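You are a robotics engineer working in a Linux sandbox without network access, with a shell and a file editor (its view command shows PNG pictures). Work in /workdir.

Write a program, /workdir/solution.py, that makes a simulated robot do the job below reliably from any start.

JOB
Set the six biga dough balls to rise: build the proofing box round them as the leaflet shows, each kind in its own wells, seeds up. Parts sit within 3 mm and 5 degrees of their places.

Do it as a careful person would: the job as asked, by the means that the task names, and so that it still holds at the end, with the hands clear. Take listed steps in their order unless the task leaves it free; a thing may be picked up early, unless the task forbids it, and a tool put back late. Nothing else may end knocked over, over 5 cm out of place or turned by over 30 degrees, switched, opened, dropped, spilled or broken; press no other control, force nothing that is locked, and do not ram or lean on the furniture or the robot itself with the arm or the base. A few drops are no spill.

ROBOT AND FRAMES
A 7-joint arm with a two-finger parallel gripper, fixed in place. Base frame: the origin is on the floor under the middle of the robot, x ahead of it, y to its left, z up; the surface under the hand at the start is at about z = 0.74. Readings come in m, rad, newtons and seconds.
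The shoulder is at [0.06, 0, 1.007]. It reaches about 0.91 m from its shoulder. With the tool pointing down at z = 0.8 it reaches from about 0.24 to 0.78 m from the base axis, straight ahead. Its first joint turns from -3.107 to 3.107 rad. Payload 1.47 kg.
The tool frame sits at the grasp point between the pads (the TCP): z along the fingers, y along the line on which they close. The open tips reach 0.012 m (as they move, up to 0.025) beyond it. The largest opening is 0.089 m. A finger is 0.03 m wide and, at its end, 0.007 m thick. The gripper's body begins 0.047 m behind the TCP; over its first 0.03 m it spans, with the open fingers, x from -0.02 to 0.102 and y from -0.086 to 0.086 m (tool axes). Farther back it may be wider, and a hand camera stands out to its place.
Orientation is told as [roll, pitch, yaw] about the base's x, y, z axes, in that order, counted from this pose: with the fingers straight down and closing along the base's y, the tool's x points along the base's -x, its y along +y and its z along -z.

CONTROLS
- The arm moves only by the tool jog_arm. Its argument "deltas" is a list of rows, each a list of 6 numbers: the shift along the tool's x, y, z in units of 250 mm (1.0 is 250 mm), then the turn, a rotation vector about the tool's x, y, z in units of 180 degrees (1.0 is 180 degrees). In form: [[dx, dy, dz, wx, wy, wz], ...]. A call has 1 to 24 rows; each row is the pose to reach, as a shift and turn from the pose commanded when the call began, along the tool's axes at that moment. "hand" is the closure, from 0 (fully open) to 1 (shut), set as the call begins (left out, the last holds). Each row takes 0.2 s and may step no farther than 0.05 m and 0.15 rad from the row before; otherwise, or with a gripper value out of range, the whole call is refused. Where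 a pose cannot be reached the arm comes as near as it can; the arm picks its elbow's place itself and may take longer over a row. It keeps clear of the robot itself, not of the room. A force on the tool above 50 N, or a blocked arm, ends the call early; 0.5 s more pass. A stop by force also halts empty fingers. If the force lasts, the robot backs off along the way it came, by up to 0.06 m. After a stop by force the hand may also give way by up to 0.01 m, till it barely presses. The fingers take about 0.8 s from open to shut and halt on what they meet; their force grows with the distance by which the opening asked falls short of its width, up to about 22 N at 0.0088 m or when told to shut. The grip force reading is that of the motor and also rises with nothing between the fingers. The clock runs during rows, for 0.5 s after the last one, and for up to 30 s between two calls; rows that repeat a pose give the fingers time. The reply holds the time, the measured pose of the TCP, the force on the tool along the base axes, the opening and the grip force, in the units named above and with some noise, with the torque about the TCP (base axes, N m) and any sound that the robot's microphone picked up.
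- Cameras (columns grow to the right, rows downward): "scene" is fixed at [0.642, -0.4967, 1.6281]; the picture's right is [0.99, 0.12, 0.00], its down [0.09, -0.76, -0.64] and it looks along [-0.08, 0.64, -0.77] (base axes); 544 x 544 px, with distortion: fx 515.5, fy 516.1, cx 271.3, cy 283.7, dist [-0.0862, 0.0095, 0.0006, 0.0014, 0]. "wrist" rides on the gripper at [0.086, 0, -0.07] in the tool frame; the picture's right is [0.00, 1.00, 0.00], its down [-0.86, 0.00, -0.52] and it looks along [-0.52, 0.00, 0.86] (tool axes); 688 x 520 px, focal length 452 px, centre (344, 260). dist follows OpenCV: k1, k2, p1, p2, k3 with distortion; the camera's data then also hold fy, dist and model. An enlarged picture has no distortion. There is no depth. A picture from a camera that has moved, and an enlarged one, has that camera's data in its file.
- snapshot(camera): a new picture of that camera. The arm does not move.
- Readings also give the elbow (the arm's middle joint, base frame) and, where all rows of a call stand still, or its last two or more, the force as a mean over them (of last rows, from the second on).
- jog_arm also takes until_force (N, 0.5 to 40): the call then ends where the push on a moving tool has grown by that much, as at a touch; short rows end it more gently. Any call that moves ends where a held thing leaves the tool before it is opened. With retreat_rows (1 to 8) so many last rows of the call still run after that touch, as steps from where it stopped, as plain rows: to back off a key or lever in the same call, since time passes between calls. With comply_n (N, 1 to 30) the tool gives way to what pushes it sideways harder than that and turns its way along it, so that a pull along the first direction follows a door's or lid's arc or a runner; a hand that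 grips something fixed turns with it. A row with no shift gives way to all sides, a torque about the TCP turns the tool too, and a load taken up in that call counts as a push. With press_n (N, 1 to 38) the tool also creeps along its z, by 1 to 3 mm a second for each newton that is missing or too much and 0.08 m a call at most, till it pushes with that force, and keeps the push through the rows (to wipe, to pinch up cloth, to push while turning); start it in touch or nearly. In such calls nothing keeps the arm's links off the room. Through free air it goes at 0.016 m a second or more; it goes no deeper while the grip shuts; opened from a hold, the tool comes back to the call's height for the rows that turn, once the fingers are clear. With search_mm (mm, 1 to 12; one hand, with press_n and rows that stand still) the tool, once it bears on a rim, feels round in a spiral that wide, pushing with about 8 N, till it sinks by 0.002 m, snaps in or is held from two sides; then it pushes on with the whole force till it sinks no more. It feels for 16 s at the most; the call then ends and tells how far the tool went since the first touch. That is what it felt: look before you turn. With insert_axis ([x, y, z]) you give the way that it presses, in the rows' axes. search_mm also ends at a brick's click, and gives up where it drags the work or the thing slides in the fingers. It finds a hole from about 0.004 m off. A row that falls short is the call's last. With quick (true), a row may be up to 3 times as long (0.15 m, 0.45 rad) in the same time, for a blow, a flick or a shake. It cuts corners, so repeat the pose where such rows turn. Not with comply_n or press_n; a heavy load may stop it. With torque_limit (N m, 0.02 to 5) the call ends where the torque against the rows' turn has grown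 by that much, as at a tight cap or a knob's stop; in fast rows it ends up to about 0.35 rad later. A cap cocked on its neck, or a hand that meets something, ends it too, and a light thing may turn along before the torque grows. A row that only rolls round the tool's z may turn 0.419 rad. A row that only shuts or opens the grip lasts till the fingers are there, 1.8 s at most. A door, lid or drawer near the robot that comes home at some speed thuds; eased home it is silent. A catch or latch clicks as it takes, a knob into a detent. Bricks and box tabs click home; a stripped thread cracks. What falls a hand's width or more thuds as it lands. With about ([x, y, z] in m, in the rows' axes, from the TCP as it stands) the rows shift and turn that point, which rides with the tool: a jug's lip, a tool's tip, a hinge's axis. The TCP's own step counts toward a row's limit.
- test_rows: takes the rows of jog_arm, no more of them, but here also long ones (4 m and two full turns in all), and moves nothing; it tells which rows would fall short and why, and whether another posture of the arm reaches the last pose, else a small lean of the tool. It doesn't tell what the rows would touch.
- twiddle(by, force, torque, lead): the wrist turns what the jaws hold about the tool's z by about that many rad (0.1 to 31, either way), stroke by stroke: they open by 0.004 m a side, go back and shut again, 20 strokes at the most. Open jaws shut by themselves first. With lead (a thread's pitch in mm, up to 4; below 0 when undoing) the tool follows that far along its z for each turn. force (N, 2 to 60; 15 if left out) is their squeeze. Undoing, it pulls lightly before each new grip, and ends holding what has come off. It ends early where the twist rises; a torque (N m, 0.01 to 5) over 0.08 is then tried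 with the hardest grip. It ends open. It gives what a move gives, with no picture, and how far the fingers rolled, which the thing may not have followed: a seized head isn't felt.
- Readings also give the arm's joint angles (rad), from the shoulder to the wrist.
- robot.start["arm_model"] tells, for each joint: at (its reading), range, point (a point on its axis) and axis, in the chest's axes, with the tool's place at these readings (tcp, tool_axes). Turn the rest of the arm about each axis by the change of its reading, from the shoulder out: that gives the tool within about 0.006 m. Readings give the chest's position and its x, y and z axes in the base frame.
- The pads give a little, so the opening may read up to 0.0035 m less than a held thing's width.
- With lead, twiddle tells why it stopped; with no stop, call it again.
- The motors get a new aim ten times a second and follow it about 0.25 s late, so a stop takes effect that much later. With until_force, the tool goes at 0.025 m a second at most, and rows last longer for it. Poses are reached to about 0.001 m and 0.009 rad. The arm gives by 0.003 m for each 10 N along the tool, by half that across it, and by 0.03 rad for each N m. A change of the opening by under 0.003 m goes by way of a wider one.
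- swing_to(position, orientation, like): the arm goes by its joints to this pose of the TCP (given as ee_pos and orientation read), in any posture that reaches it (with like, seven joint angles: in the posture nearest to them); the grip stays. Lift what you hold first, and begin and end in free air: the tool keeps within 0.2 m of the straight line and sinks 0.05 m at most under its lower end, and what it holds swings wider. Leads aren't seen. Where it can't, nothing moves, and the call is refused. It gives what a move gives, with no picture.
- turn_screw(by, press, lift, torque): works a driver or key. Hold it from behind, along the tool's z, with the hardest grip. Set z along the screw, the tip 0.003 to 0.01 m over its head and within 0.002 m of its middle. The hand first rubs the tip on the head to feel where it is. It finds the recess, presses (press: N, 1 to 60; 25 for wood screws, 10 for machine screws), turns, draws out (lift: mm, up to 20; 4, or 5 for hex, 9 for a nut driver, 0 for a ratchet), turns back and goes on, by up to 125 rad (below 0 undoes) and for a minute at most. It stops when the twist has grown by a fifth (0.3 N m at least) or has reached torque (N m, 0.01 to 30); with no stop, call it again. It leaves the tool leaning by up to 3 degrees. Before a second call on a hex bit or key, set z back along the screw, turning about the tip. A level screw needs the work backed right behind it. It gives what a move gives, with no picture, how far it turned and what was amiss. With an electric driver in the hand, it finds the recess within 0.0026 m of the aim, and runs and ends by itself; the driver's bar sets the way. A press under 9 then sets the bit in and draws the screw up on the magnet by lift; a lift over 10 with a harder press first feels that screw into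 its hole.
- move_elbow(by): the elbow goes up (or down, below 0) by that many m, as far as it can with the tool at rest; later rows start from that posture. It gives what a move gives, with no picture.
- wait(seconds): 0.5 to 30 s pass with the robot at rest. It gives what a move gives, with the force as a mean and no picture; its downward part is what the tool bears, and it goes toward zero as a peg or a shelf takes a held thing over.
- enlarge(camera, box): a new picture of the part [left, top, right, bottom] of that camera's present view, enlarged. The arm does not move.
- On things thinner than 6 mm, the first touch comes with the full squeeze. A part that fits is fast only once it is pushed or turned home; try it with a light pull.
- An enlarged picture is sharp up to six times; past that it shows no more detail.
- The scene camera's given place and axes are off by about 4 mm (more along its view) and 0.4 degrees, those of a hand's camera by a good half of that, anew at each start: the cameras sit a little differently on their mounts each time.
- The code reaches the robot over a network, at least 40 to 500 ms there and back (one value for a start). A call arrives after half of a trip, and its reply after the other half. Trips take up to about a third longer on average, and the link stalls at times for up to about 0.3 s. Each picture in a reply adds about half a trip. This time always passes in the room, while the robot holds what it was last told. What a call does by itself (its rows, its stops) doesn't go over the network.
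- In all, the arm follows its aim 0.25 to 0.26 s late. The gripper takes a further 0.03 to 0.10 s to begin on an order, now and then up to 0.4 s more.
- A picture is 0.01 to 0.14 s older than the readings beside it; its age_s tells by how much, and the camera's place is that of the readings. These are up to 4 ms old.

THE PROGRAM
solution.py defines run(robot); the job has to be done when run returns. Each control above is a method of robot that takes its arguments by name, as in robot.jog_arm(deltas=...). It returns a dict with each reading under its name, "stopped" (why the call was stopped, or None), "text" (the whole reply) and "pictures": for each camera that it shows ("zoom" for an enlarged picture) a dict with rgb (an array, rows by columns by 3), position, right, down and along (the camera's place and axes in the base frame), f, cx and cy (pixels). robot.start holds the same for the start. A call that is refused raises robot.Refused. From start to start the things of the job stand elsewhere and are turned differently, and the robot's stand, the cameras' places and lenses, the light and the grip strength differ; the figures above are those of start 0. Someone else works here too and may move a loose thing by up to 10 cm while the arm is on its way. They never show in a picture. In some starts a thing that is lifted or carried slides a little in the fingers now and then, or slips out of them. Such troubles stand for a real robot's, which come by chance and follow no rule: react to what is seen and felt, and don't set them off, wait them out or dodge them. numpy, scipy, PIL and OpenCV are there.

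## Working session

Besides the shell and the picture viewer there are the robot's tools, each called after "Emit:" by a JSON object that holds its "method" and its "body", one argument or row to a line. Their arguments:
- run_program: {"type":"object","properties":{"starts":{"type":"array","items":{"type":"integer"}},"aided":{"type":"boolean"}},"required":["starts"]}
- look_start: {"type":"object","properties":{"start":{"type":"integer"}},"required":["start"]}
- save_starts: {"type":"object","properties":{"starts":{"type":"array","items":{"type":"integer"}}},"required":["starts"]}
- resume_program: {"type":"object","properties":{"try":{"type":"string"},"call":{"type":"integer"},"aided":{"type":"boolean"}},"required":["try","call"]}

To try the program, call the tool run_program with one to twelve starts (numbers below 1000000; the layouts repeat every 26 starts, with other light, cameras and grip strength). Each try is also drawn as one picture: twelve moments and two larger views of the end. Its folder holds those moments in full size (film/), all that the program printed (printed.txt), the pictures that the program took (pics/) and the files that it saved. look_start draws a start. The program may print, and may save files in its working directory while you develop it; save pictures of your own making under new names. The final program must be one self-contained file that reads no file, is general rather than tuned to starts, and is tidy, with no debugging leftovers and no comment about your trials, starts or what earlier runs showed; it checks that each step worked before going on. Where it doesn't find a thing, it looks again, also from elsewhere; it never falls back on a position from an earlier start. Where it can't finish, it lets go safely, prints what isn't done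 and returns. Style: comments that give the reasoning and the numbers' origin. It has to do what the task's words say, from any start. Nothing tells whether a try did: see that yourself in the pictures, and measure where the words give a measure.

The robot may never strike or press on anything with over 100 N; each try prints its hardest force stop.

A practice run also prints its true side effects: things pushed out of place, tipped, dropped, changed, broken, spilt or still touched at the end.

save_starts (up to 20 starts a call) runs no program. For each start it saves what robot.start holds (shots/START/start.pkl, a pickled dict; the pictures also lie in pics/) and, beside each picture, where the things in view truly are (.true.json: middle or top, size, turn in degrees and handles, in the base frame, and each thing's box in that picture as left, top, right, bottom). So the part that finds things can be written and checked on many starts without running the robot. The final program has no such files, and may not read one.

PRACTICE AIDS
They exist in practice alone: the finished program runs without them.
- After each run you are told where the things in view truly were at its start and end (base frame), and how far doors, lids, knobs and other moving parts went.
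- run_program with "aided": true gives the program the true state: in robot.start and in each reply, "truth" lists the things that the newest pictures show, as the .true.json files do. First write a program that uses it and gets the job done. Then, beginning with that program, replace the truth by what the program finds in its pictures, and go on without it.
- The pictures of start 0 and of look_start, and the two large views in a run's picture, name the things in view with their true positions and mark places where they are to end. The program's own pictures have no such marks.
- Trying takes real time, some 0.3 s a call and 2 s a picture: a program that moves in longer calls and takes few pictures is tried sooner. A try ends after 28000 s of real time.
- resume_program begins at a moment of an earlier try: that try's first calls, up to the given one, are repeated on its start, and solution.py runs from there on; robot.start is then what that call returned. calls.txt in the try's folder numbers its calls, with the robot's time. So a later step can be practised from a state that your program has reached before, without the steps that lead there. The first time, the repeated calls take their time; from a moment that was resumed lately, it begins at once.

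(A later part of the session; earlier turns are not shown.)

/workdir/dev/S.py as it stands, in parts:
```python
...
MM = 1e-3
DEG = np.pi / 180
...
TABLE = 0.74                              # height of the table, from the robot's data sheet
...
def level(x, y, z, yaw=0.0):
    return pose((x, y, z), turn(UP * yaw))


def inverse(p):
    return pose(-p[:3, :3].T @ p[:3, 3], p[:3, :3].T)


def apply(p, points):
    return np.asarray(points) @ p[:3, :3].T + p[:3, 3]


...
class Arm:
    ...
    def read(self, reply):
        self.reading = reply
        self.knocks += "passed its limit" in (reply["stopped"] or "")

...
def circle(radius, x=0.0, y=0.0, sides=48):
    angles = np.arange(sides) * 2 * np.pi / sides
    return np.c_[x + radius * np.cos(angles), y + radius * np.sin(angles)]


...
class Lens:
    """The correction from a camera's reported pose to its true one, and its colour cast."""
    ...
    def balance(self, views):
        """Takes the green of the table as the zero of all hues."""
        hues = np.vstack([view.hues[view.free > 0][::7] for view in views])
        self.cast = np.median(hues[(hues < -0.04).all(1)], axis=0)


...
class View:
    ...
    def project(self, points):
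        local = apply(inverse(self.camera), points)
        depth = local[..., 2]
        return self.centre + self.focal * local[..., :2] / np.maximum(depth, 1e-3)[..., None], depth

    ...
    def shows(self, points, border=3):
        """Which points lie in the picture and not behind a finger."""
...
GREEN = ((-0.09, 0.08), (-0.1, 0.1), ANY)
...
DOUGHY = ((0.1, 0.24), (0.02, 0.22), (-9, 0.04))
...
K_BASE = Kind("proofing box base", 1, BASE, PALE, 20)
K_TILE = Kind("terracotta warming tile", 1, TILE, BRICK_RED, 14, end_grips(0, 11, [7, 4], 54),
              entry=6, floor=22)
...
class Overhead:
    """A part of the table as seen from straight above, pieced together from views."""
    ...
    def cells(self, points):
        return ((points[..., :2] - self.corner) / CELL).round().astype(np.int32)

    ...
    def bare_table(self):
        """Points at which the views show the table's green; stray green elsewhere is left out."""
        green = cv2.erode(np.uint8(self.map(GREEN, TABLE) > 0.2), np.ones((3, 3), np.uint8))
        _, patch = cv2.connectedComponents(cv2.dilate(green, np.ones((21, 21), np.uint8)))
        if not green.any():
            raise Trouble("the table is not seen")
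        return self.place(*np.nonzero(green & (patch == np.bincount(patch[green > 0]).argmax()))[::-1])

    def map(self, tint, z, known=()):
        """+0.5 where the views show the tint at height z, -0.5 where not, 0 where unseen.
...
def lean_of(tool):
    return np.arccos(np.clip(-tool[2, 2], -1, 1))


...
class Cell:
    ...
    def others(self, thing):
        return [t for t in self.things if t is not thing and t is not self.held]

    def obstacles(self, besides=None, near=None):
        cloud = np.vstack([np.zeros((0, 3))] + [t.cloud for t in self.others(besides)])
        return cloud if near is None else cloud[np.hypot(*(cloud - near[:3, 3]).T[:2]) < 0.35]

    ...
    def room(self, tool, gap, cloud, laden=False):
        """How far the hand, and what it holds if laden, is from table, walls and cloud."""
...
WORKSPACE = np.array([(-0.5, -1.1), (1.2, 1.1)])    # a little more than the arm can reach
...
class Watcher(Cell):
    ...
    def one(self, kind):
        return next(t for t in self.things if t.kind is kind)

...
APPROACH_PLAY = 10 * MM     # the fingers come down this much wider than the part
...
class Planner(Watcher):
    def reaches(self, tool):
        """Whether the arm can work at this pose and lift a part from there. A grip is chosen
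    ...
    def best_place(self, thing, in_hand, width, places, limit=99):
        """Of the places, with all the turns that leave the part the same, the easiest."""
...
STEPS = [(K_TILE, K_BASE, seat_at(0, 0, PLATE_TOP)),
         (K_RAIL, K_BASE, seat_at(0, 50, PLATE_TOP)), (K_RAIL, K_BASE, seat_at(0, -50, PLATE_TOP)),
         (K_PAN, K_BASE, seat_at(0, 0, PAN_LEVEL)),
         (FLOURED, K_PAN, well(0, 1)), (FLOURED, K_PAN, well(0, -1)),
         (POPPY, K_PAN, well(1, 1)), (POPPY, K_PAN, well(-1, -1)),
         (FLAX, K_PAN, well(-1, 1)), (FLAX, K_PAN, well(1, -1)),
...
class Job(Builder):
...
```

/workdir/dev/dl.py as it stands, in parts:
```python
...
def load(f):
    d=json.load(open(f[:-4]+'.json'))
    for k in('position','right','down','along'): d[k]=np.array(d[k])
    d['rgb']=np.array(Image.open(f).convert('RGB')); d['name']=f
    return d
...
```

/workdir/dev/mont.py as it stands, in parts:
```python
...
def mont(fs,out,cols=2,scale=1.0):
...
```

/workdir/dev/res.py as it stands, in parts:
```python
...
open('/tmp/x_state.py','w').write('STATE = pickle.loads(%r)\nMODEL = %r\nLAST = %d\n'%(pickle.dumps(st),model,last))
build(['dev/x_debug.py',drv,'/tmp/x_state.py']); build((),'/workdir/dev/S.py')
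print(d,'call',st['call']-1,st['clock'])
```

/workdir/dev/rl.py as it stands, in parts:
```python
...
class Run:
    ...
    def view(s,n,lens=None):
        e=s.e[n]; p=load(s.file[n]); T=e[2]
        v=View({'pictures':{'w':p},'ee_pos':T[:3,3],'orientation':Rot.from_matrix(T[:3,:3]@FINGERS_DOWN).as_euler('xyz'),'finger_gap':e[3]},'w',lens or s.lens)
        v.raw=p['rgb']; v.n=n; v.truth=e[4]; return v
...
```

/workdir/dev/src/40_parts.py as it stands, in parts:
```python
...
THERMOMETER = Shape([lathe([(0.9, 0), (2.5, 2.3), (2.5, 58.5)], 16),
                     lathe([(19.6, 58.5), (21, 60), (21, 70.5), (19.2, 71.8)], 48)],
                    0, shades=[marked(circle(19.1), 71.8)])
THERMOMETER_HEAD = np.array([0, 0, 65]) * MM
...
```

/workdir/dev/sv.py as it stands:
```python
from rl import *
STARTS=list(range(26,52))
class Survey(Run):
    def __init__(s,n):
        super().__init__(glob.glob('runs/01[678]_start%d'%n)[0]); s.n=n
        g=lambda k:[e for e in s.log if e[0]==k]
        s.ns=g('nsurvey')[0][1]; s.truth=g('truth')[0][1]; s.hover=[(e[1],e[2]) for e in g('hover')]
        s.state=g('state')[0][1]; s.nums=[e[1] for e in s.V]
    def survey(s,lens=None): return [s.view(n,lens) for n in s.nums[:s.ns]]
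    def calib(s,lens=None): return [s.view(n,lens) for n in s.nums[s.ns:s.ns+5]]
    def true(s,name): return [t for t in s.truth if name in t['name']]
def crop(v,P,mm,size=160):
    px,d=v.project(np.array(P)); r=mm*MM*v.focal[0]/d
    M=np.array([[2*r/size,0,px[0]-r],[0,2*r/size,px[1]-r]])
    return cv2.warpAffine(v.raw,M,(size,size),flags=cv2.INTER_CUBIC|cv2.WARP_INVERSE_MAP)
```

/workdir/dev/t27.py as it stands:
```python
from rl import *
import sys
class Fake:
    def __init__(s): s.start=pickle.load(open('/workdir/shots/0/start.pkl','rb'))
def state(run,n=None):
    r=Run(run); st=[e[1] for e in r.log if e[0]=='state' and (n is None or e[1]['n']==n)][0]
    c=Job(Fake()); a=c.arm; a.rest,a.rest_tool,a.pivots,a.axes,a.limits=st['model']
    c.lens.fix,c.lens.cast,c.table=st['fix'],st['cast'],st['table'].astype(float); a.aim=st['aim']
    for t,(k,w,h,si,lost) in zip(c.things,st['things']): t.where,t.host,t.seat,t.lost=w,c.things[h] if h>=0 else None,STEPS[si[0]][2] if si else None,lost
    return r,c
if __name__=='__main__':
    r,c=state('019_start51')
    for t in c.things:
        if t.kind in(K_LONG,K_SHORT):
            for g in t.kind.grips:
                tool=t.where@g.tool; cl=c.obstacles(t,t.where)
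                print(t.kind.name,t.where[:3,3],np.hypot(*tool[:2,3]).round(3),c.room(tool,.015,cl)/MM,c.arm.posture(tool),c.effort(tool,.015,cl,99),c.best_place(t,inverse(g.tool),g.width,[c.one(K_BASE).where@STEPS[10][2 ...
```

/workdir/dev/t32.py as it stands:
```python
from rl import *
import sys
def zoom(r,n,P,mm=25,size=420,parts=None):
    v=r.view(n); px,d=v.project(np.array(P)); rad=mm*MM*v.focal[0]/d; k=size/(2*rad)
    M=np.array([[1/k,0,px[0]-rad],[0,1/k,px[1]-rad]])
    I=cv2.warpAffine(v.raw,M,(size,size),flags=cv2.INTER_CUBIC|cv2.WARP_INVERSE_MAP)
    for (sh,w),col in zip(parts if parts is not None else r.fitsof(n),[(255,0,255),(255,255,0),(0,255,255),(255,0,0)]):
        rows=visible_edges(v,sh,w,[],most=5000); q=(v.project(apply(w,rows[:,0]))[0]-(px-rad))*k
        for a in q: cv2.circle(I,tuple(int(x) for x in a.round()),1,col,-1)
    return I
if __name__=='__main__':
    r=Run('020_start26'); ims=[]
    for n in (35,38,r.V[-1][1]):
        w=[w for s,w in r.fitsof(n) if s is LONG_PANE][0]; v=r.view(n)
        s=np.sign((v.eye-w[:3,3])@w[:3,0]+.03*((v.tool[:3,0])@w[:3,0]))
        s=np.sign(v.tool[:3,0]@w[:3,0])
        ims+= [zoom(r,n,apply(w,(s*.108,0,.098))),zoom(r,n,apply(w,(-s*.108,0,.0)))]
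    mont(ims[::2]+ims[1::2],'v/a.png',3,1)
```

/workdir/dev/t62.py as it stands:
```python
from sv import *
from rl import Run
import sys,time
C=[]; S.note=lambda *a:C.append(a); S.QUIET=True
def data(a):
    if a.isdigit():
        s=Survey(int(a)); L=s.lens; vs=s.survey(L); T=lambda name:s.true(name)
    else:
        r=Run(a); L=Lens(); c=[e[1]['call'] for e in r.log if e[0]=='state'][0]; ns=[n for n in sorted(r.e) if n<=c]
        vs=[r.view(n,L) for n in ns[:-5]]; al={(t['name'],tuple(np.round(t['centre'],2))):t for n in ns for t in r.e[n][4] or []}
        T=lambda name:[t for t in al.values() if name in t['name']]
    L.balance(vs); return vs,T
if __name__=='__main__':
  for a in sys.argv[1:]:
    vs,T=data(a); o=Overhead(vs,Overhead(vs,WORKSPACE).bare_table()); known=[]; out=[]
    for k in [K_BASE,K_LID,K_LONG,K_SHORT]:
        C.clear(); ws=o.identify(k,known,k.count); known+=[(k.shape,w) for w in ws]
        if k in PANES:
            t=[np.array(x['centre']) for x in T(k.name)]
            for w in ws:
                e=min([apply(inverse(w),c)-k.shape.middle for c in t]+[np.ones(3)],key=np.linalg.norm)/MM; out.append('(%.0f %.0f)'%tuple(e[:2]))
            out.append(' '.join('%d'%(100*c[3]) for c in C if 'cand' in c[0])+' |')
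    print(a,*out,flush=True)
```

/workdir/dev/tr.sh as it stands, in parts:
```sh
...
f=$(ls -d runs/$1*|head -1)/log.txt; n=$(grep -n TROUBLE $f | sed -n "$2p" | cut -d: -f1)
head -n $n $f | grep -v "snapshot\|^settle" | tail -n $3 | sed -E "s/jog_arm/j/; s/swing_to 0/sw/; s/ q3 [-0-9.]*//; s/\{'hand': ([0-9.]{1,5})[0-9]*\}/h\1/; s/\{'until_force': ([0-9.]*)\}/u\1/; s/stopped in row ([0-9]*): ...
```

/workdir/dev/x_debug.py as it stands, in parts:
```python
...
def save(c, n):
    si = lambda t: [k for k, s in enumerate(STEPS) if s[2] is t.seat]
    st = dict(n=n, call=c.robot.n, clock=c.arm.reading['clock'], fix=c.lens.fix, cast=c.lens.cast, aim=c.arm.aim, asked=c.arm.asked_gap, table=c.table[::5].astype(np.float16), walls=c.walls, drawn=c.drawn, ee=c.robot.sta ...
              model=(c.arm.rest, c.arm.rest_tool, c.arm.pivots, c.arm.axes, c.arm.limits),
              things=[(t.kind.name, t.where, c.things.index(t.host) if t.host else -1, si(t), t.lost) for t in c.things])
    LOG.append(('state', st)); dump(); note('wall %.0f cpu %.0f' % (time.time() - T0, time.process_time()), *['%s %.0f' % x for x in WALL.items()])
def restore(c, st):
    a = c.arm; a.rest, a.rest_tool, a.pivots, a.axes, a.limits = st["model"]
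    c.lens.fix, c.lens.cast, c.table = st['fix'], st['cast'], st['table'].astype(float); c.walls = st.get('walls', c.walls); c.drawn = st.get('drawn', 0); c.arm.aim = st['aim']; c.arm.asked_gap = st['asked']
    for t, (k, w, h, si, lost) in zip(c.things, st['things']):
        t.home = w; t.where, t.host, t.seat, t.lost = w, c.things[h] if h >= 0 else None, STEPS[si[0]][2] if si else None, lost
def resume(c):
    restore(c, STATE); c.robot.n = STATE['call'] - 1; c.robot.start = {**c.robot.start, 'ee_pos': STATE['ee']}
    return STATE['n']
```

Emit:
{"method": "run_program", "body": {
  "starts": [65,66,67,68],
  "aided": true
}}

```text
start 65: the program ran to its end; ended at 565 s after 206 calls; force stops 0; side effects: none; picture: runs/028_start65/film.png
truly, at the start (base frame, m): proofing box base middle [0.522, 0.076, 0.799], turned -93.0 degrees; terracotta warming tile middle [0.363, 0.081, 0.748], turned -83.0 degrees; roll pan middle [0.68, -0.21, 0.752], turned -13.0 degrees; wooden rail middle [0.648, 0.039, 0.75], turned -88.0 degrees; wooden rail middle [0.686, 0.004, 0.75], turned 92.0 degrees; floured dough ball middle [0.395, -0.105, 0.77], turned 19.0 degrees; floured dough ball middle [0.321, -0.312, 0.763], turned 132.0 degrees; poppy seed dough ball middle [0.437, -0.312, 0.77], turned -96.0 degrees; poppy seed dough ball middle [0.524, -0.118, 0.763], turned 109.0 degrees; flax seed dough ball middle [0.501, -0.423, 0.758], turned -16.0 degrees; flax seed dough ball middle [0.408, -0.43, 0.758], turned 11.0 degrees; short side pane middle [0.581, 0.319, 0.797], turned -77.0 degrees; short side pane middle [0.619, 0.328, 0.797], turned -77.0 degrees; long side pane middle [0.658, 0.337, 0.797], turned -77.0 degrees; long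 side pane middle [0.697, 0.346, 0.797], turned -77.0 degrees; proofing box lid middle [0.436, 0.407, 0.759], turned -88.0 degrees
truly, at the end (base frame, m): proofing box base middle [0.522, 0.076, 0.799], turned -93.0 degrees; roll pan middle [0.522, 0.076, 0.792], turned 87.0 degrees; floured dough ball middle [0.395, -0.105, 0.77], turned 19.0 degrees; floured dough ball middle [0.321, -0.312, 0.763], turned 132.0 degrees; poppy seed dough ball middle [0.437, -0.312, 0.77], turned -96.0 degrees; poppy seed dough ball middle [0.524, -0.118, 0.763], turned 109.0 degrees; flax seed dough ball middle [0.501, -0.423, 0.758], turned -16.0 degrees; flax seed dough ball middle [0.408, -0.43, 0.758], turned 11.0 degrees; short side pane middle [0.581, 0.319, 0.797], turned -77.0 degrees; short side pane middle [0.619, 0.328, 0.797], turned -77.0 degrees; long side pane middle [0.658, 0.337, 0.797], turned -77.0 degrees; long side pane middle [0.697, 0.346, 0.797], turned -77.0 degrees; proofing box lid middle [0.436, 0.407, 0.759], turned -88.0 degrees; dial thermometer middle [0.638, -0.399, 0.762], turned -77.0 degrees
lost ['floured dough ball']
Trying again: a floured dough ball is nowhere to be seen.
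GIVE UP at 4 a floured dough ball is nowhere to be seen

start 66: the program ran to its end; ended at 1133 s after 572 calls; force stops 0; side effects: none; picture: runs/028_start66/film.png
truly, at the start (base frame, m): proofing box base middle [0.461, -0.061, 0.799], turned -92.0 degrees; terracotta warming tile middle [0.308, -0.025, 0.748], turned 82.0 degrees; roll pan middle [0.578, -0.36, 0.752], turned -7.0 degrees; wooden rail middle [0.584, -0.152, 0.75], turned -90.0 degrees; wooden rail middle [0.651, -0.035, 0.75], turned -75.0 degrees; floured dough ball middle [0.308, -0.218, 0.758], turned 153.0 degrees; floured dough ball middle [0.348, -0.456, 0.77], turned -74.0 degrees; poppy seed dough ball middle [0.377, -0.37, 0.77], turned -81.0 degrees; poppy seed dough ball middle [0.406, -0.3, 0.77], turned -90.0 degrees; flax seed dough ball middle [0.368, -0.546, 0.758], turned -2.0 degrees; flax seed dough ball middle [0.49, -0.596, 0.758], turned -75.0 degrees; short side pane middle [0.556, 0.198, 0.797], turned -65.0 degrees; short side pane middle [0.593, 0.215, 0.797], turned -65.0 degrees; long side pane middle [0.629, 0.232, 0.797], turned -65.0 degrees; long side pane middle [0.665, 0.249, 0.797], turned -65.0 degrees; proofing box lid middle [0.36, 0.213, 0.759], turned -90.0 degrees
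truly, at the end (base frame, m): proofing box base middle [0.461, -0.061, 0.799], turned -92.0 degrees; roll pan middle [0.461, -0.06, 0.792], turned 89.0 degrees; floured dough ball middle [0.494, -0.061, 0.802], turned -121.0 degrees; floured dough ball middle [0.428, -0.059, 0.802], turned 91.0 degrees; poppy seed dough ball middle [0.43, 0.006, 0.802], turned 37.0 degrees; poppy seed dough ball middle [0.491, -0.124, 0.802], turned 44.0 degrees; flax seed dough ball middle [0.495, 0.002, 0.802], turned -142.0 degrees; flax seed dough ball middle [0.427, -0.122, 0.802], turned -31.0 degrees; short side pane middle [0.463, 0.054, 0.809], turned 178.0 degrees; short side pane middle [0.457, -0.176, 0.809], turned 178.0 degrees; long side pane middle [0.546, -0.064, 0.809], turned 88.0 degrees; long side pane middle [0.376, -0.059, 0.809], turned 88.0 degrees; proofing box lid middle [0.461, -0.06, 0.868], turned 88.0 degrees; dial thermometer middle [0.526, -0.508, 0.783], turned -114.0 degrees; slotted pane stand middle [0.609, 0.223, 0.755], turned -66.0 degrees
lost []
Trying again: the hand touched something on its way.
Trying again: the hand touched something on its way.
Trying again: the hand touched something on its way.
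Trying again: the hand touched something on its way.
Trying again: the hand touched something on its way.
Trying again: the hand touched something on its way.
e 2042, in picture
    v = _picture(self, *a, **k); v.n = self.robot.n; v.truth = self.robot.last.get('truth')
  File "solution.py", line 1181, in picture
    view = View({**self.arm.reading, **self.robot.snapshot(camera="wrist")}, "wrist", self.lens)
                                       ~~~~~~~~~~~~~~~~~~~^^^^^^^^^^^^^^^^
  File "solution.py", line 2030, in call
    if s.n > s.limit: raise SystemError('call limit')
                      ^^^^^^^^^^^^^^^^^^^^^^^^^^^^^^^
SystemError: call limit

start 67: the program ran to its end; ended at 1194 s after 606 calls; force stops 0; side effects: none; picture: runs/028_start67/film.png
truly, at the start (base frame, m): proofing box base middle [0.467, -0.044, 0.799], turned -97.0 degrees; terracotta warming tile middle [0.306, -0.044, 0.748], turned -93.0 degrees; roll pan middle [0.558, -0.306, 0.752], turned -95.0 degrees; wooden rail middle [0.609, -0.067, 0.75], turned -88.0 degrees; wooden rail middle [0.653, -0.063, 0.75], turned -94.0 degrees; floured dough ball middle [0.37, -0.524, 0.758], turned -170.0 degrees; floured dough ball middle [0.398, -0.3, 0.77], turned 132.0 degrees; poppy seed dough ball middle [0.386, -0.395, 0.77], turned 7.0 degrees; poppy seed dough ball middle [0.264, -0.491, 0.763], turned -180.0 degrees; flax seed dough ball middle [0.312, -0.161, 0.758], turned 92.0 degrees; flax seed dough ball middle [0.469, -0.499, 0.758], turned -150.0 degrees; short side pane middle [0.533, 0.201, 0.797], turned -82.0 degrees; short side pane middle [0.573, 0.206, 0.797], turned -82.0 degrees; long side pane middle [0.612, 0.212, 0.797], turned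 -82.0 degrees; long side pane middle [0.652, 0.217, 0.797], turned -82.0 degrees; proofing box lid middle [0.386, 0.274, 0.759], turned -92.0 degrees
truly, at the end (base frame, m): proofing box base middle [0.467, -0.045, 0.799], turned -97.0 degrees; roll pan middle [0.466, -0.045, 0.792], turned -97.0 degrees; floured dough ball middle [0.432, -0.04, 0.802], turned -12.0 degrees; floured dough ball middle [0.497, -0.048, 0.802], turned -70.0 degrees; poppy seed dough ball middle [0.441, 0.022, 0.802], turned -44.0 degrees; poppy seed dough ball middle [0.491, -0.113, 0.802], turned 140.0 degrees; flax seed dough ball middle [0.506, 0.016, 0.802], turned 70.0 degrees; flax seed dough ball middle [0.424, -0.105, 0.802], turned 68.0 degrees; short side pane middle [0.481, 0.069, 0.809], turned 173.0 degrees; short side pane middle [0.452, -0.159, 0.809], turned 173.0 degrees; long side pane middle [0.552, -0.056, 0.809], turned 83.0 degrees; long side pane middle [0.383, -0.034, 0.809], turned 83.0 degrees; proofing box lid middle [0.466, -0.043, 0.868], turned -97.0 degrees; dial thermometer middle [0.465, -0.042, 0.865], turned -176.0 degrees; leaflet middle [0.802, -0.04, 0.873], turned -93.0 degrees; slotted pane stand middle [0.589, 0.209, 0.755], turned -82.0 degrees
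lost ['floured dough ball']
Trying again: the poppy seed dough ball does not go in.
Trying again: the dial thermometer does not go in.
DONE 605

start 68: the program ran to its end; ended at 401 s after 123 calls; force stops 0; side effects: none; picture: runs/028_start68/film.png
truly, at the start (base frame, m): proofing box base middle [0.444, 0.294, 0.799], turned -44.0 degrees; terracotta warming tile middle [0.413, 0.115, 0.748], turned 128.0 degrees; roll pan middle [0.687, 0.189, 0.752], turned 43.0 degrees; wooden rail middle [0.587, 0.352, 0.75], turned -30.0 degrees; wooden rail middle [0.5, 0.543, 0.75], turned 131.0 degrees; floured dough ball middle [0.554, 0.065, 0.77], turned -124.0 degrees; floured dough ball middle [0.883, -0.043, 0.758], turned -112.0 degrees; poppy seed dough ball middle [0.767, 0.044, 0.758], turned -137.0 degrees; poppy seed dough ball middle [0.668, -0.158, 0.758], turned 53.0 degrees; flax seed dough ball middle [0.771, -0.107, 0.758], turned -16.0 degrees; flax seed dough ball middle [0.617, 0.016, 0.77], turned -48.0 degrees; short side pane middle [0.279, 0.527, 0.797], turned -45.0 degrees; short side pane middle [0.307, 0.555, 0.797], turned -45.0 degrees; long side pane middle [0.336, 0.583, 0.797], turned -45.0 degrees; long side pane middle [0.364, 0.612, 0.797], turned -45.0 degrees; proofing box lid middle [0.176, 0.446, 0.759], turned -46.0 degrees
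truly, at the end (base frame, m): proofing box base middle [0.444, 0.294, 0.799], turned -44.0 degrees; terracotta warming tile middle [0.413, 0.115, 0.748], turned 128.0 degrees; roll pan middle [0.687, 0.189, 0.752], turned 43.0 degrees; wooden rail middle [0.587, 0.352, 0.75], turned -30.0 degrees; wooden rail middle [0.5, 0.543, 0.75], turned 131.0 degrees; floured dough ball middle [0.554, 0.065, 0.77], turned -124.0 degrees; floured dough ball middle [0.883, -0.043, 0.758], turned -112.0 degrees; poppy seed dough ball middle [0.767, 0.044, 0.758], turned -137.0 degrees; poppy seed dough ball middle [0.668, -0.158, 0.758], turned 53.0 degrees; flax seed dough ball middle [0.771, -0.107, 0.758], turned -16.0 degrees; flax seed dough ball middle [0.617, 0.016, 0.77], turned -48.0 degrees; short side pane middle [0.279, 0.527, 0.797], turned -45.0 degrees; short side pane middle [0.307, 0.555, 0.797], turned -45.0 degrees; long side pane middle [0.336, 0.583, 0.797], turned -45.0 degrees; long side pane middle [0.364, 0.612, 0.797], turned -45.0 degrees; proofing box lid middle [0.176, 0.446, 0.759], turned -46.0 degrees
lost []
Trying again: there is no way to take the terracotta warming tile.
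Trying again: there is no way to take the terracotta warming tile.
Trying again: there is no way to take the terracotta warming tile.
Trying again: there is no way to take the terracotta warming tile.
Trying again: there is no way to take the terracotta warming tile.
Trying again: there is no way to take the terracotta warming tile.
Trying again: there is no way to take the terracotta warming tile.
GIVE UP at 0 there is no way to take the terracotta warming tile
```

```bash
cd /workdir; grep "cand floured d\|FOUND floured\|LOST\|=====" runs/028_start65/log.txt | cut -c1-90 | awk '/cand/{if($6>0.45||$5>0.45)print;next}{print}' | head -40;  grep "cand floured d\|FOUND floured\|LOST" runs/028_start67/log.txt | cut -c1-90 | awk '/cand/{if($6>0.45||$5>0.45)print;next}{print}' | head -20
```

```text
   cand floured dough ball 0.747343 0.6454 [392.5,-108.,752.]
   cand floured dough ball 0.48471236 0.4498 [786.,-56.,740.]
   cand floured dough ball 0.36028183 0.4977 [789.5,168.,740.]
   cand floured dough ball 0.36660674 0.4812 [436.5,-125.5,740.]
   cand floured dough ball 0.58983934 0.347 [440.5,409.5,745.5]
FOUND floured dough ball [392.5,-108.,752.] -0 0
FOUND floured board [420.28,-226.15,739.69] 86.81 1.708e-06
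   cand floured dough ball 0.5914401 0.3579 [429.,410.5,740.]
===== 0 terracotta warming tile after call 40
===== 1 wooden rail after call 66
===== 2 wooden rail after call 93
===== 3 roll pan after call 120
===== 4 floured dough ball after call 144
   cand floured dough ball 0.61009014 0.3858 [428.,412.,746.5]
   cand floured dough ball 0.36968303 0.4822 [437.,-125.,745.]
   cand floured dough ball 0.600963 0.373 [428.,412.5,744.]
   cand floured dough ball 0.27049726 0.5145 [469.5,-311.5,740.]
   cand floured dough ball 0.6042679 0.3933 [428.,411.5,746.5]
   cand floured dough ball 0.37207162 0.5086 [436.5,-123.,740.]
   cand floured dough ball 0.5973167 0.3751 [428.,412.5,744.]
   cand floured dough ball 0.71486264 0.7434 [368.,-525.5,740.]
   cand floured dough ball 0.5349613 0.4774 [303.,-252.,740.]
   cand floured dough ball 0.4004065 0.5223 [396.,-302.,752.]
   cand floured dough ball 0.5094149 0.4549 [402.5,-439.,747.]
   cand floured dough ball 0.38925058 0.4654 [356.,-255.5,740.]
   cand floured dough ball 0.54219836 0.3846 [378.,266.5,752.]
FOUND floured dough ball [368.,-525.5,740.] -0 0
FOUND floured board [340.9,-354.31,739.09] -89.61 0
   cand floured dough ball 0.52019644 0.5054 [302.,-256.5,740.]
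   cand floured dough ball 0.5332328 0.4872 [397.5,-437.5,740.]
   cand floured dough ball 0.41967216 0.5248 [396.5,-302.5,752.]
   cand floured dough ball 0.39134133 0.4749 [356.,-256.,740.]
   cand floured dough ball 0.5394643 0.3631 [376.5,276.,740.]
   cand floured dough ball 0.4438003 0.5485 [398.,-302.,752.]
   cand floured dough ball 0.5025606 0.4962 [304.,-252.,740.]
   cand floured dough ball 0.4904516 0.4573 [400.5,-448.,740.]
   cand floured dough ball 0.5803915 0.3738 [378.,279.,740.]
   cand floured dough ball 0.36233902 0.4571 [359.,-258.,740.]
FOUND floured dough ball [398.,-302.,752.] -0 0
```

```bash
cd /workdir; n=$(grep -n "===== 15" runs/028_start66/log.txt | cut -d: -f1); tail -n +$n runs/028_start66/log.txt | grep -v "snapshot\|search THERM\|  fit THERM.*\[[0-9.]*,[0-9.]*,\|cand" | sed -E "s/jog_arm/j/; s/ q3 [-0-9.]*//; s/stopped in row ([0-9]*): the force.*/TOUCH\1/" | awk '/TROUBLE/{print;exit}{print}' | cut -c1-140 | tail -12
```

```text
  fit RACK [412.,414.,416.,424.,426.,428.] d [-0.,0.05,-0.15] [0.,0.,-0.07] sup 0.54 0.43 at [607.96,221.24,740.25] -65.53
  fit BOARD [412.,414.,416.,418.,420.,422.] d [3.51,1.38,3.53] [0.,0.,0.59] sup 0.90 0.02 at [365.23,-380.05,739.06] -89.95
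  fit BOARD [412.,414.,416.,418.,420.,422.] d [-0.05,0.03,0.25] [0.,0.,-0.02] sup 0.91 0.06 at [365.26,-380.,739.31] -89.95
  fit BLOCK [416.,418.,420.,422.] d [3.4,-2.84,2.51] [0.,0.,0.52] sup 0.91 0.74 at [525.18,-508.25,740.44] -24.35
  fit BLOCK [416.,418.,420.,422.] d [-0.03,0.16,0.79] [0.,0.,-2.12] sup 0.93 0.74 at [525.22,-508.09,741.23] -24.47
FOUND dial thermometer [525.93,-513.04,748.17] 75.98 4.374
#429 878.0 j 1 {'hand': 0.4144144144144144} [340.7,260.3,1175.5] F [-0.8,0.2,0.3] [0.,0.,0.] gap 52.0/0N 
#430 880.8 swing_to 0  [519.7,-519.,931.1] F [0.3,0.3,-0.7] [-0.01,0.,-0.01] gap 52.0/0N 
#432 886.5 j 20 {'until_force': 4} [523.1,-508.5,883.9] F [0.,0.,-0.2] [-0.03,-0.01,0.] gap 52.0/0N  out of reach, approached as far as the 
#433 891.2 j 20  [519.1,-518.8,932.] F [0.3,-0.2,-0.5] [-0.03,0.01,-0.03] gap 52.0/0N 
#434 892.8 j 1  [520.3,-517.9,931.1] F [-0.9,0.7,-0.7] [-0.04,-0.01,-0.04] gap 52.0/0N 
TROUBLE the hand touched something on its way
```

```bash
cd /workdir; grep "^#43[0-3]" runs/028_start66/log.txt | cut -c1-260; grep "cand dial\|fit THERM" runs/028_start66/log.txt | sed -E 's/\[[0-9.,]{14,}\] d/[..] d/' | awk '/cand/ || /\[43[0-9]/' | head -24 | cut -c1-130; cat > dev/t67.py <<'EOF'
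from t32 import *
r=Run('028_start65'); ims=[]
P=np.array([.321,-.312,.763])
for n in sorted(r.e):
    if n>45: break
    v=r.view(n)
    if v.shows(P[None],20)[0]: ims.append(zoom(r,n,P,70,220,[]))
ims=ims[:5]
r=Run('028_start67'); P=np.array([.398,-.3,.77]); k=0
for n in sorted(r.e):
    v=r.view(n)
    if n<45 and v.shows(P[None],20)[0] and k<5: ims.append(zoom(r,n,P,70,220,[])); k+=1
mont(ims,'v/a.png',5,1)
EOF
python3 dev/t67.py
```

```text
#430 880.8 swing_to 0  [519.7,-519.,931.1] F [0.3,0.3,-0.7] [-0.01,0.,-0.01] gap 52.0/0N q3 -0.01 
#431 snapshot {'camera': 'wrist'}
#432 886.5 jog_arm 20 {'until_force': 4} [523.1,-508.5,883.9] F [0.,0.,-0.2] [-0.03,-0.01,0.] gap 52.0/0N q3 -1.62  out of reach, approached as far as the arm can: row 20 (row 20: joint 7 at its end (1 is at the shoulder); short by 0.002 m and 0.105 rad)
#433 891.2 jog_arm 20  [519.1,-518.8,932.] F [0.3,-0.2,-0.5] [-0.03,0.01,-0.03] gap 52.0/0N q3 -1.39 
  fit THERMOMETER [..] d [-0.13,0.97,0.44] [2.9,0.05,8.27] sup 0.35 0.39 at [430.41,241.97,761.25] 90.47
  fit THERMOMETER [..] d [0.49,-0.22,-1.05] [-8.4,-0.77,32.37] sup 0.31 0.35 at [432.51,245.83,741.38] 91.86
  fit THERMOMETER [..] d [1.09,0.11,0.24] [15.03,4.67,-43.63] sup 0.23 0.08 at [434.38,246.06,741.19] 102.50
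  fit THERMOMETER [..] d [-0.3,-1.69,0.06] [-33.32,-9.81,10.9] sup 0.23 0.17 at [433.19,241.75,763.32] 105.63
   cand dial thermometer 0.92777663 0.7085 [523.13,-508.73,744.93]
   cand dial thermometer 0.62248325 0.5048 [671.94,168.82,812.35]
   cand dial thermometer 0.6279828 0.3658 [356.09,128.15,738.84]
   cand dial thermometer 0.5766696 0.3499 [430.41,241.97,761.25]
   cand dial thermometer 0.65912944 0.2273 [635.23,157.98,746.45]
   cand dial thermometer 0.5574033 0.2136 [361.57,215.55,746.26]
   cand dial thermometer 0.9562188 0.5427 [526.6,-507.61,746.09]
   cand dial thermometer 0.8052363 0.3621 [484.01,-535.88,741.73]
   cand dial thermometer 0.29137495 0.4551 [478.15,-493.4,742.44]
   cand dial thermometer 0.36104533 0.3986 [377.61,-400.68,746.54]
   cand dial thermometer 0.57362103 0.26 [287.4,-587.08,746.82]
   cand dial thermometer 0.2853341 0.2789 [297.91,-474.73,760.82]
   cand dial thermometer 0.95684636 0.5629 [526.72,-506.81,745.52]
   cand dial thermometer 0.7986472 0.298 [552.51,-536.96,741.24]
   cand dial thermometer 0.22066054 0.5017 [476.77,-501.84,761.78]
   cand dial thermometer 0.28377122 0.3 [514.55,-493.78,811.54]
   cand dial thermometer 0.5071951 0.1273 [283.38,-551.83,746.73]
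   cand dial thermometer 0.58331066 0.07303 [287.36,-560.73,746.67]
   cand dial thermometer 0.95480233 0.5465 [525.79,-511.07,745.71]
   cand dial thermometer 0.6062336 0.3431 [500.25,-460.93,761.5]
```

View /workdir/v/a.png

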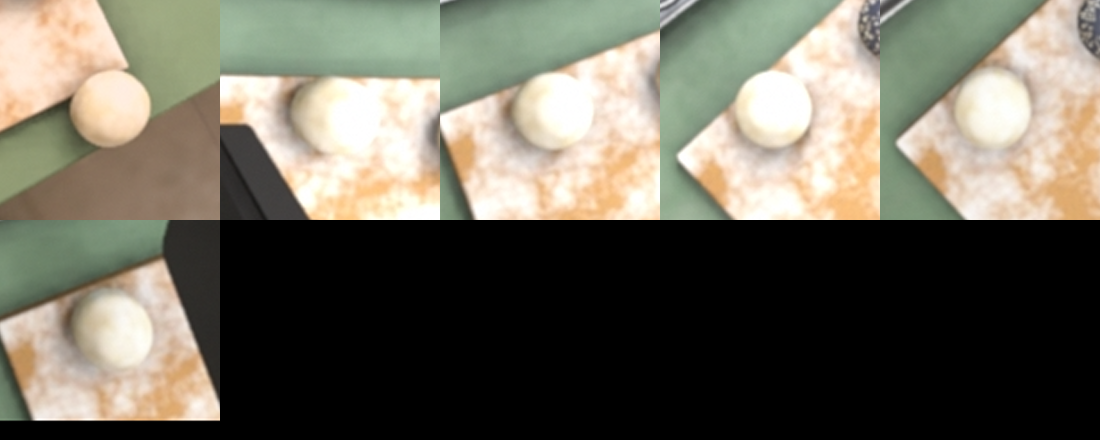

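```bash
cd /workdir; cat > dev/t68.py <<'EOF'
from t62 import *
import cv2
r=Run('028_start65'); L=Lens(); ns=[n for n in sorted(r.e) if n<=30]; vs=[r.view(n,L) for n in ns]; L.balance(vs); print(ns,L.cast)
bare=Overhead(vs,WORKSPACE).bare_table(); o=Overhead(vs,bare)
m=o.map(DOUGHY,.772); g=o.map(GREEN,TABLE)
P=np.array([.321,-.312,.772]); c=o.cells(P); print(c,o.within[c[1],c[0]],m[c[1]-6:c[1]+7:2,c[0]-6:c[0]+7:2])
for v in vs:
    px=v.project(P)[0].astype(int)
    if v.shows(P[None])[0]: print(v.n,px,v.hues[px[1],px[0]]-L.cast,v.raw[px[1],px[0]])
I=np.dstack([m+.5,g+.5,o.within*.5]).clip(0,1)*255
I=I.astype(np.uint8); cv2.circle(I,tuple(map(int,c)),9,(255,255,255),1)
for v in vs: cv2.circle(I,tuple(map(int,o.cells(v.eye))),2,(255,255,0),-1)
Image.fromarray(cv2.resize(I.transpose(1,0,2)[::-1,::-1],None,fx=2,fy=2)).save('v/a.png')
EOF
python3 dev/t68.py
```

```text
[2, 4, 6, 8, 10, 12, 14, 16, 18, 20, 22, 24, 26, 28, 30] [-0.05 -0.33]
[29 78] 1 [[ 0.19  0.26 -0.08  0.35  0.08 -0.3  -0.32]
 [ 0.14  0.5   0.01 -0.5  -0.5  -0.46  0.4 ]
 [ 0.14  0.5   0.09 -0.5  -0.3  -0.45  0.23]
 [ 0.21  0.5   0.5   0.5   0.32  0.15  0.22]
 [ 0.31  0.5   0.5   0.5   0.5   0.5   0.47]
 [ 0.08  0.5   0.5   0.49  0.5   0.49  0.07]
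 [ 0.22  0.42 -0.4   0.07  0.1  -0.09  0.15]]
22 [471 293] [0.15 0.16] [255 231 194]
24 [470 506] [0.15 0.19] [254 230 198]
```

View /workdir/v/a.png

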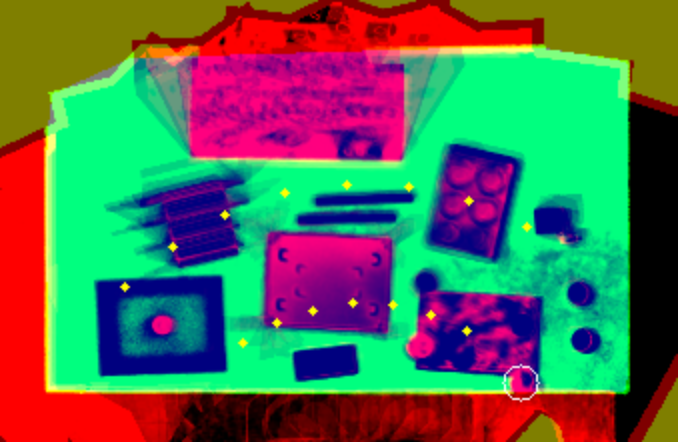

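```bash
cd /workdir; grep -n "===== 15" runs/028_start66/log.txt; cat > dev/t69.py <<'EOF'
from t32 import *
r=Run('028_start66'); c=[e[1]['call'] for e in r.log if e[0]=='state'][15]; ns=[n for n in sorted(r.e) if n>c][:4]+[431]
w=level(.526,-.508,TABLE+6.5*MM); ims=[]
for k in (0,1):
  for n in ns:
    ims.append(zoom(r,n,apply(w,THERMOMETER_HEAD),40,270,[(THERMOMETER,w)]*k))
mont(ims,'v/a.png',5,1); print([t for t in r.e[ns[0]][4] if 'therm' in t['name']])
EOF
python3 dev/t69.py
```

```text
1119:===== 15 dial thermometer after call 402
[]
```

View /workdir/v/a.png

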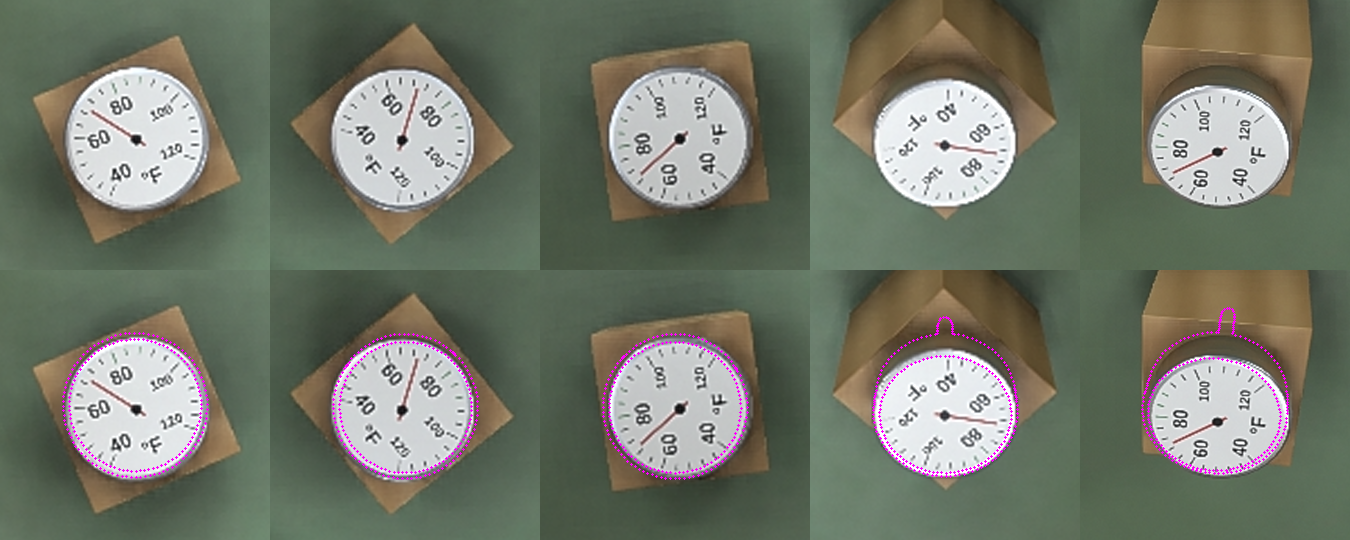

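```bash
cd /workdir; cat > dev/t70.py <<'EOF'
from rl import *
import types,sys
def cell(d,k=0):
    r=Run(d); st=[e[1] for e in r.log if e[0]=='state'][k]
    s0=pickle.load(open(glob.glob('shots/*/start.pkl')[0],'rb'))
    c=Job(types.SimpleNamespace(start=s0)); restore(c,st); return r,c
if __name__=='__main__':
    r,c=cell('028_start68'); t=c.one(K_TILE); goal=c.one(K_BASE).where@STEPS[0][2]
    cloud=c.obstacles(t,t.where)
    for g in K_TILE.grips:
        tool=t.where@g.taking
        near={o.kind.name:round(c.room(tool,g.width+APPROACH_PLAY,o.cloud)/MM,1) for o in c.others(t)}
        print('%.1f'%g.cost,'lean %.0f'%(lean_of(tool)/DEG),c.reaches(tool),sorted(near.items(),key=lambda x:x[1])[:2],c.best_place(t,inverse(g.tool),g.width,[goal])[0])
    v=r.view(sorted(r.e)[1]); 
    n=min(sorted(r.e)[:12],key=lambda n:np.linalg.norm(r.view(n).project(t.where[:3,3])[0]-(344,230))); Image.fromarray(r.view(n).raw).save('v/a.png')
EOF
python3 dev/t70.py
```

```text
Traceback (most recent call last):
  File "/workdir/dev/t70.py", line 8, in <module>
    r,c=cell('028_start68'); t=c.one(K_TILE); goal=c.one(K_BASE).where@STEPS[0][2]
        ~~~~^^^^^^^^^^^^^^^
  File "/workdir/dev/t70.py", line 6, in cell
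    c=Job(types.SimpleNamespace(start=s0)); restore(c,st); return r,c
                                            ^^^^^^^
NameError: name 'restore' is not defined
```

View /workdir/v/a.png

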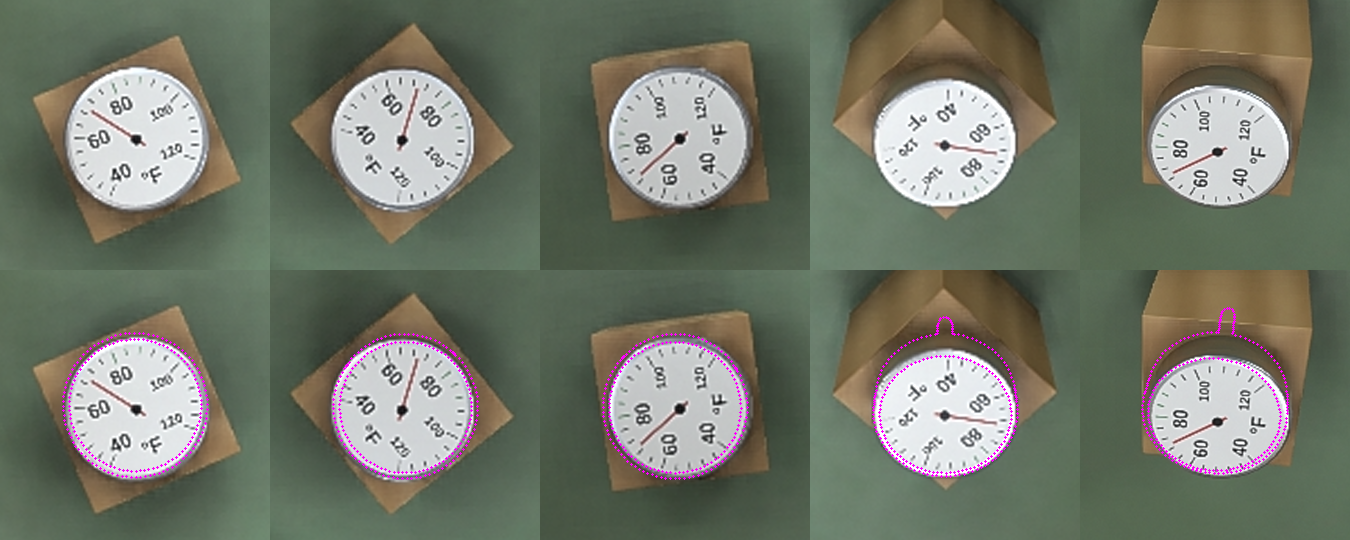

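```bash
cd /workdir; cat dev/build.py; cat dev/t29.py; python3 - <<'EOF'
s=open('dev/t70.py').read()
d=open('dev/x_debug.py').read(); r=d[d.index('def restore'):d.index('def resume')]
open('dev/t70.py','w').write(s.replace('def cell(',r+'def cell('))
EOF
python3 dev/t70.py
```

```text
import glob,sys
def build(extra=(),out='/workdir/solution.py',skip=()):
    fs=[f for f in sorted(glob.glob('/workdir/dev/src/*.py')) if not any(s in f for s in skip)]
    open(out,'w').write(''.join(open(f).read() for f in fs+list(extra)).rstrip('\n')+'\n')
if __name__=='__main__':
    build(sys.argv[1:]); build((),'/workdir/dev/S.py')
from t27 import *
from sv import *
import time
def scene(n):
    s=Survey(n); c=Job(Fake()); res=pickle.load(open('/tmp/det%d.pkl'%n,'rb'))
    vs=s.survey(); s.lens.balance(vs); c.table=Overhead(vs,WORKSPACE).bare_table()
    for k in KINDS:
        ts=[t for t in c.things if t.kind is k]; T=s.true(k.name); ws=[w for nm,w in res if nm==k.name]
        if len(T)==k.count and k is not K_THERMOMETER: ws=[level(*t['centre'][:2],t['centre'][2]-t['size'][2]/2,t['yaw']*DEG) for t in T]
        for t,w in zip(ts,ws): c.relocate(t,w); t.lost=False
    return c
def gs(t,g):
    tool=t.where@g.taking; return '%.0f/%.0f'%(lean_of(tool)/DEG,lean_of(g.tool)/DEG)+('c%.1f'%g.cost if g.cost>.35 else '')
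if __name__=='__main__':
  for n in map(int,sys.argv[1:]):
    c=scene(n); out=[]; t0=time.time()
    for k,hk,seat in STEPS:
        host=c.one(hk); goal=host.where@seat; got=[]
        c.take=lambda t,g:got.append((t,g)); 
        def lay(places):
            t,g=got[-1]; p=c.best_place(t,inverse(g.tool),g.width,places)[1]; out.append('STAGE(%s>%.0f t%.0f)'%(gs(t,g),lean_of(p@g.tool)/DEG,tilt_of(p)/DEG)); c.relocate(t,p)
        c.lay_down=lay
        for _ in range(2):
            try: c.fetch(k,host,seat); t,g=got[-1]; out.append(k.name[:2]+gs(t,g)); t.where=goal; t.host=host; t.seat=seat; break
            except Missing: got[-1][0].lost=False
            except Bump:
                out.append('FAIL:'+k.name[:6]); ts=[t for t in c.things if t.kind is k and not t.host]
                if ts: ts[0].where=goal; ts[0].host=host; ts[0].lost=False
                break
    print(n,'%.0fs'%(time.time()-t0),' '.join(o for o in out if not o.endswith('0/0') or len(o)>5),flush=True)
0.0 lean 0 True [('proofing box base', np.float64(0.0)), ('roll pan', np.float64(6.4))] 0.8413369446664355
3.0 lean 18 True [('proofing box base', np.float64(0.0)), ('roll pan', np.float64(1.7))] 99
3.0 lean 18 True [('proofing box base', np.float64(0.0)), ('roll pan', np.float64(1.7))] 99
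0.6 lean 0 True [('proofing box base', np.float64(0.0)), ('roll pan', np.float64(9.4))] 0.5158403111667945
3.6 lean 18 True [('proofing box base', np.float64(0.0)), ('roll pan', np.float64(4.5))] 1.642143906260967
3.6 lean 18 True [('proofing box base', np.float64(0.0)), ('roll pan', np.float64(4.5))] 1.642143906260969
0.0 lean 0 True [('proofing box base', np.float64(0.0)), ('roll pan', np.float64(6.4))] 0.8413369446664355
3.0 lean 18 True [('proofing box base', np.float64(0.0)), ('roll pan', np.float64(1.7))] 99
3.0 lean 18 True [('proofing box base', np.float64(0.0)), ('roll pan', np.float64(1.7))] 99
0.6 lean 0 True [('proofing box base', np.float64(0.0)), ('roll pan', np.float64(9.4))] 0.5158403111667945
3.6 lean 18 True [('proofing box base', np.float64(0.0)), ('roll pan', np.float64(4.5))] 1.6421439062609515
3.6 lean 18 True [('proofing box base', np.float64(0.0)), ('roll pan', np.float64(4.5))] 1.6421439062610097
```

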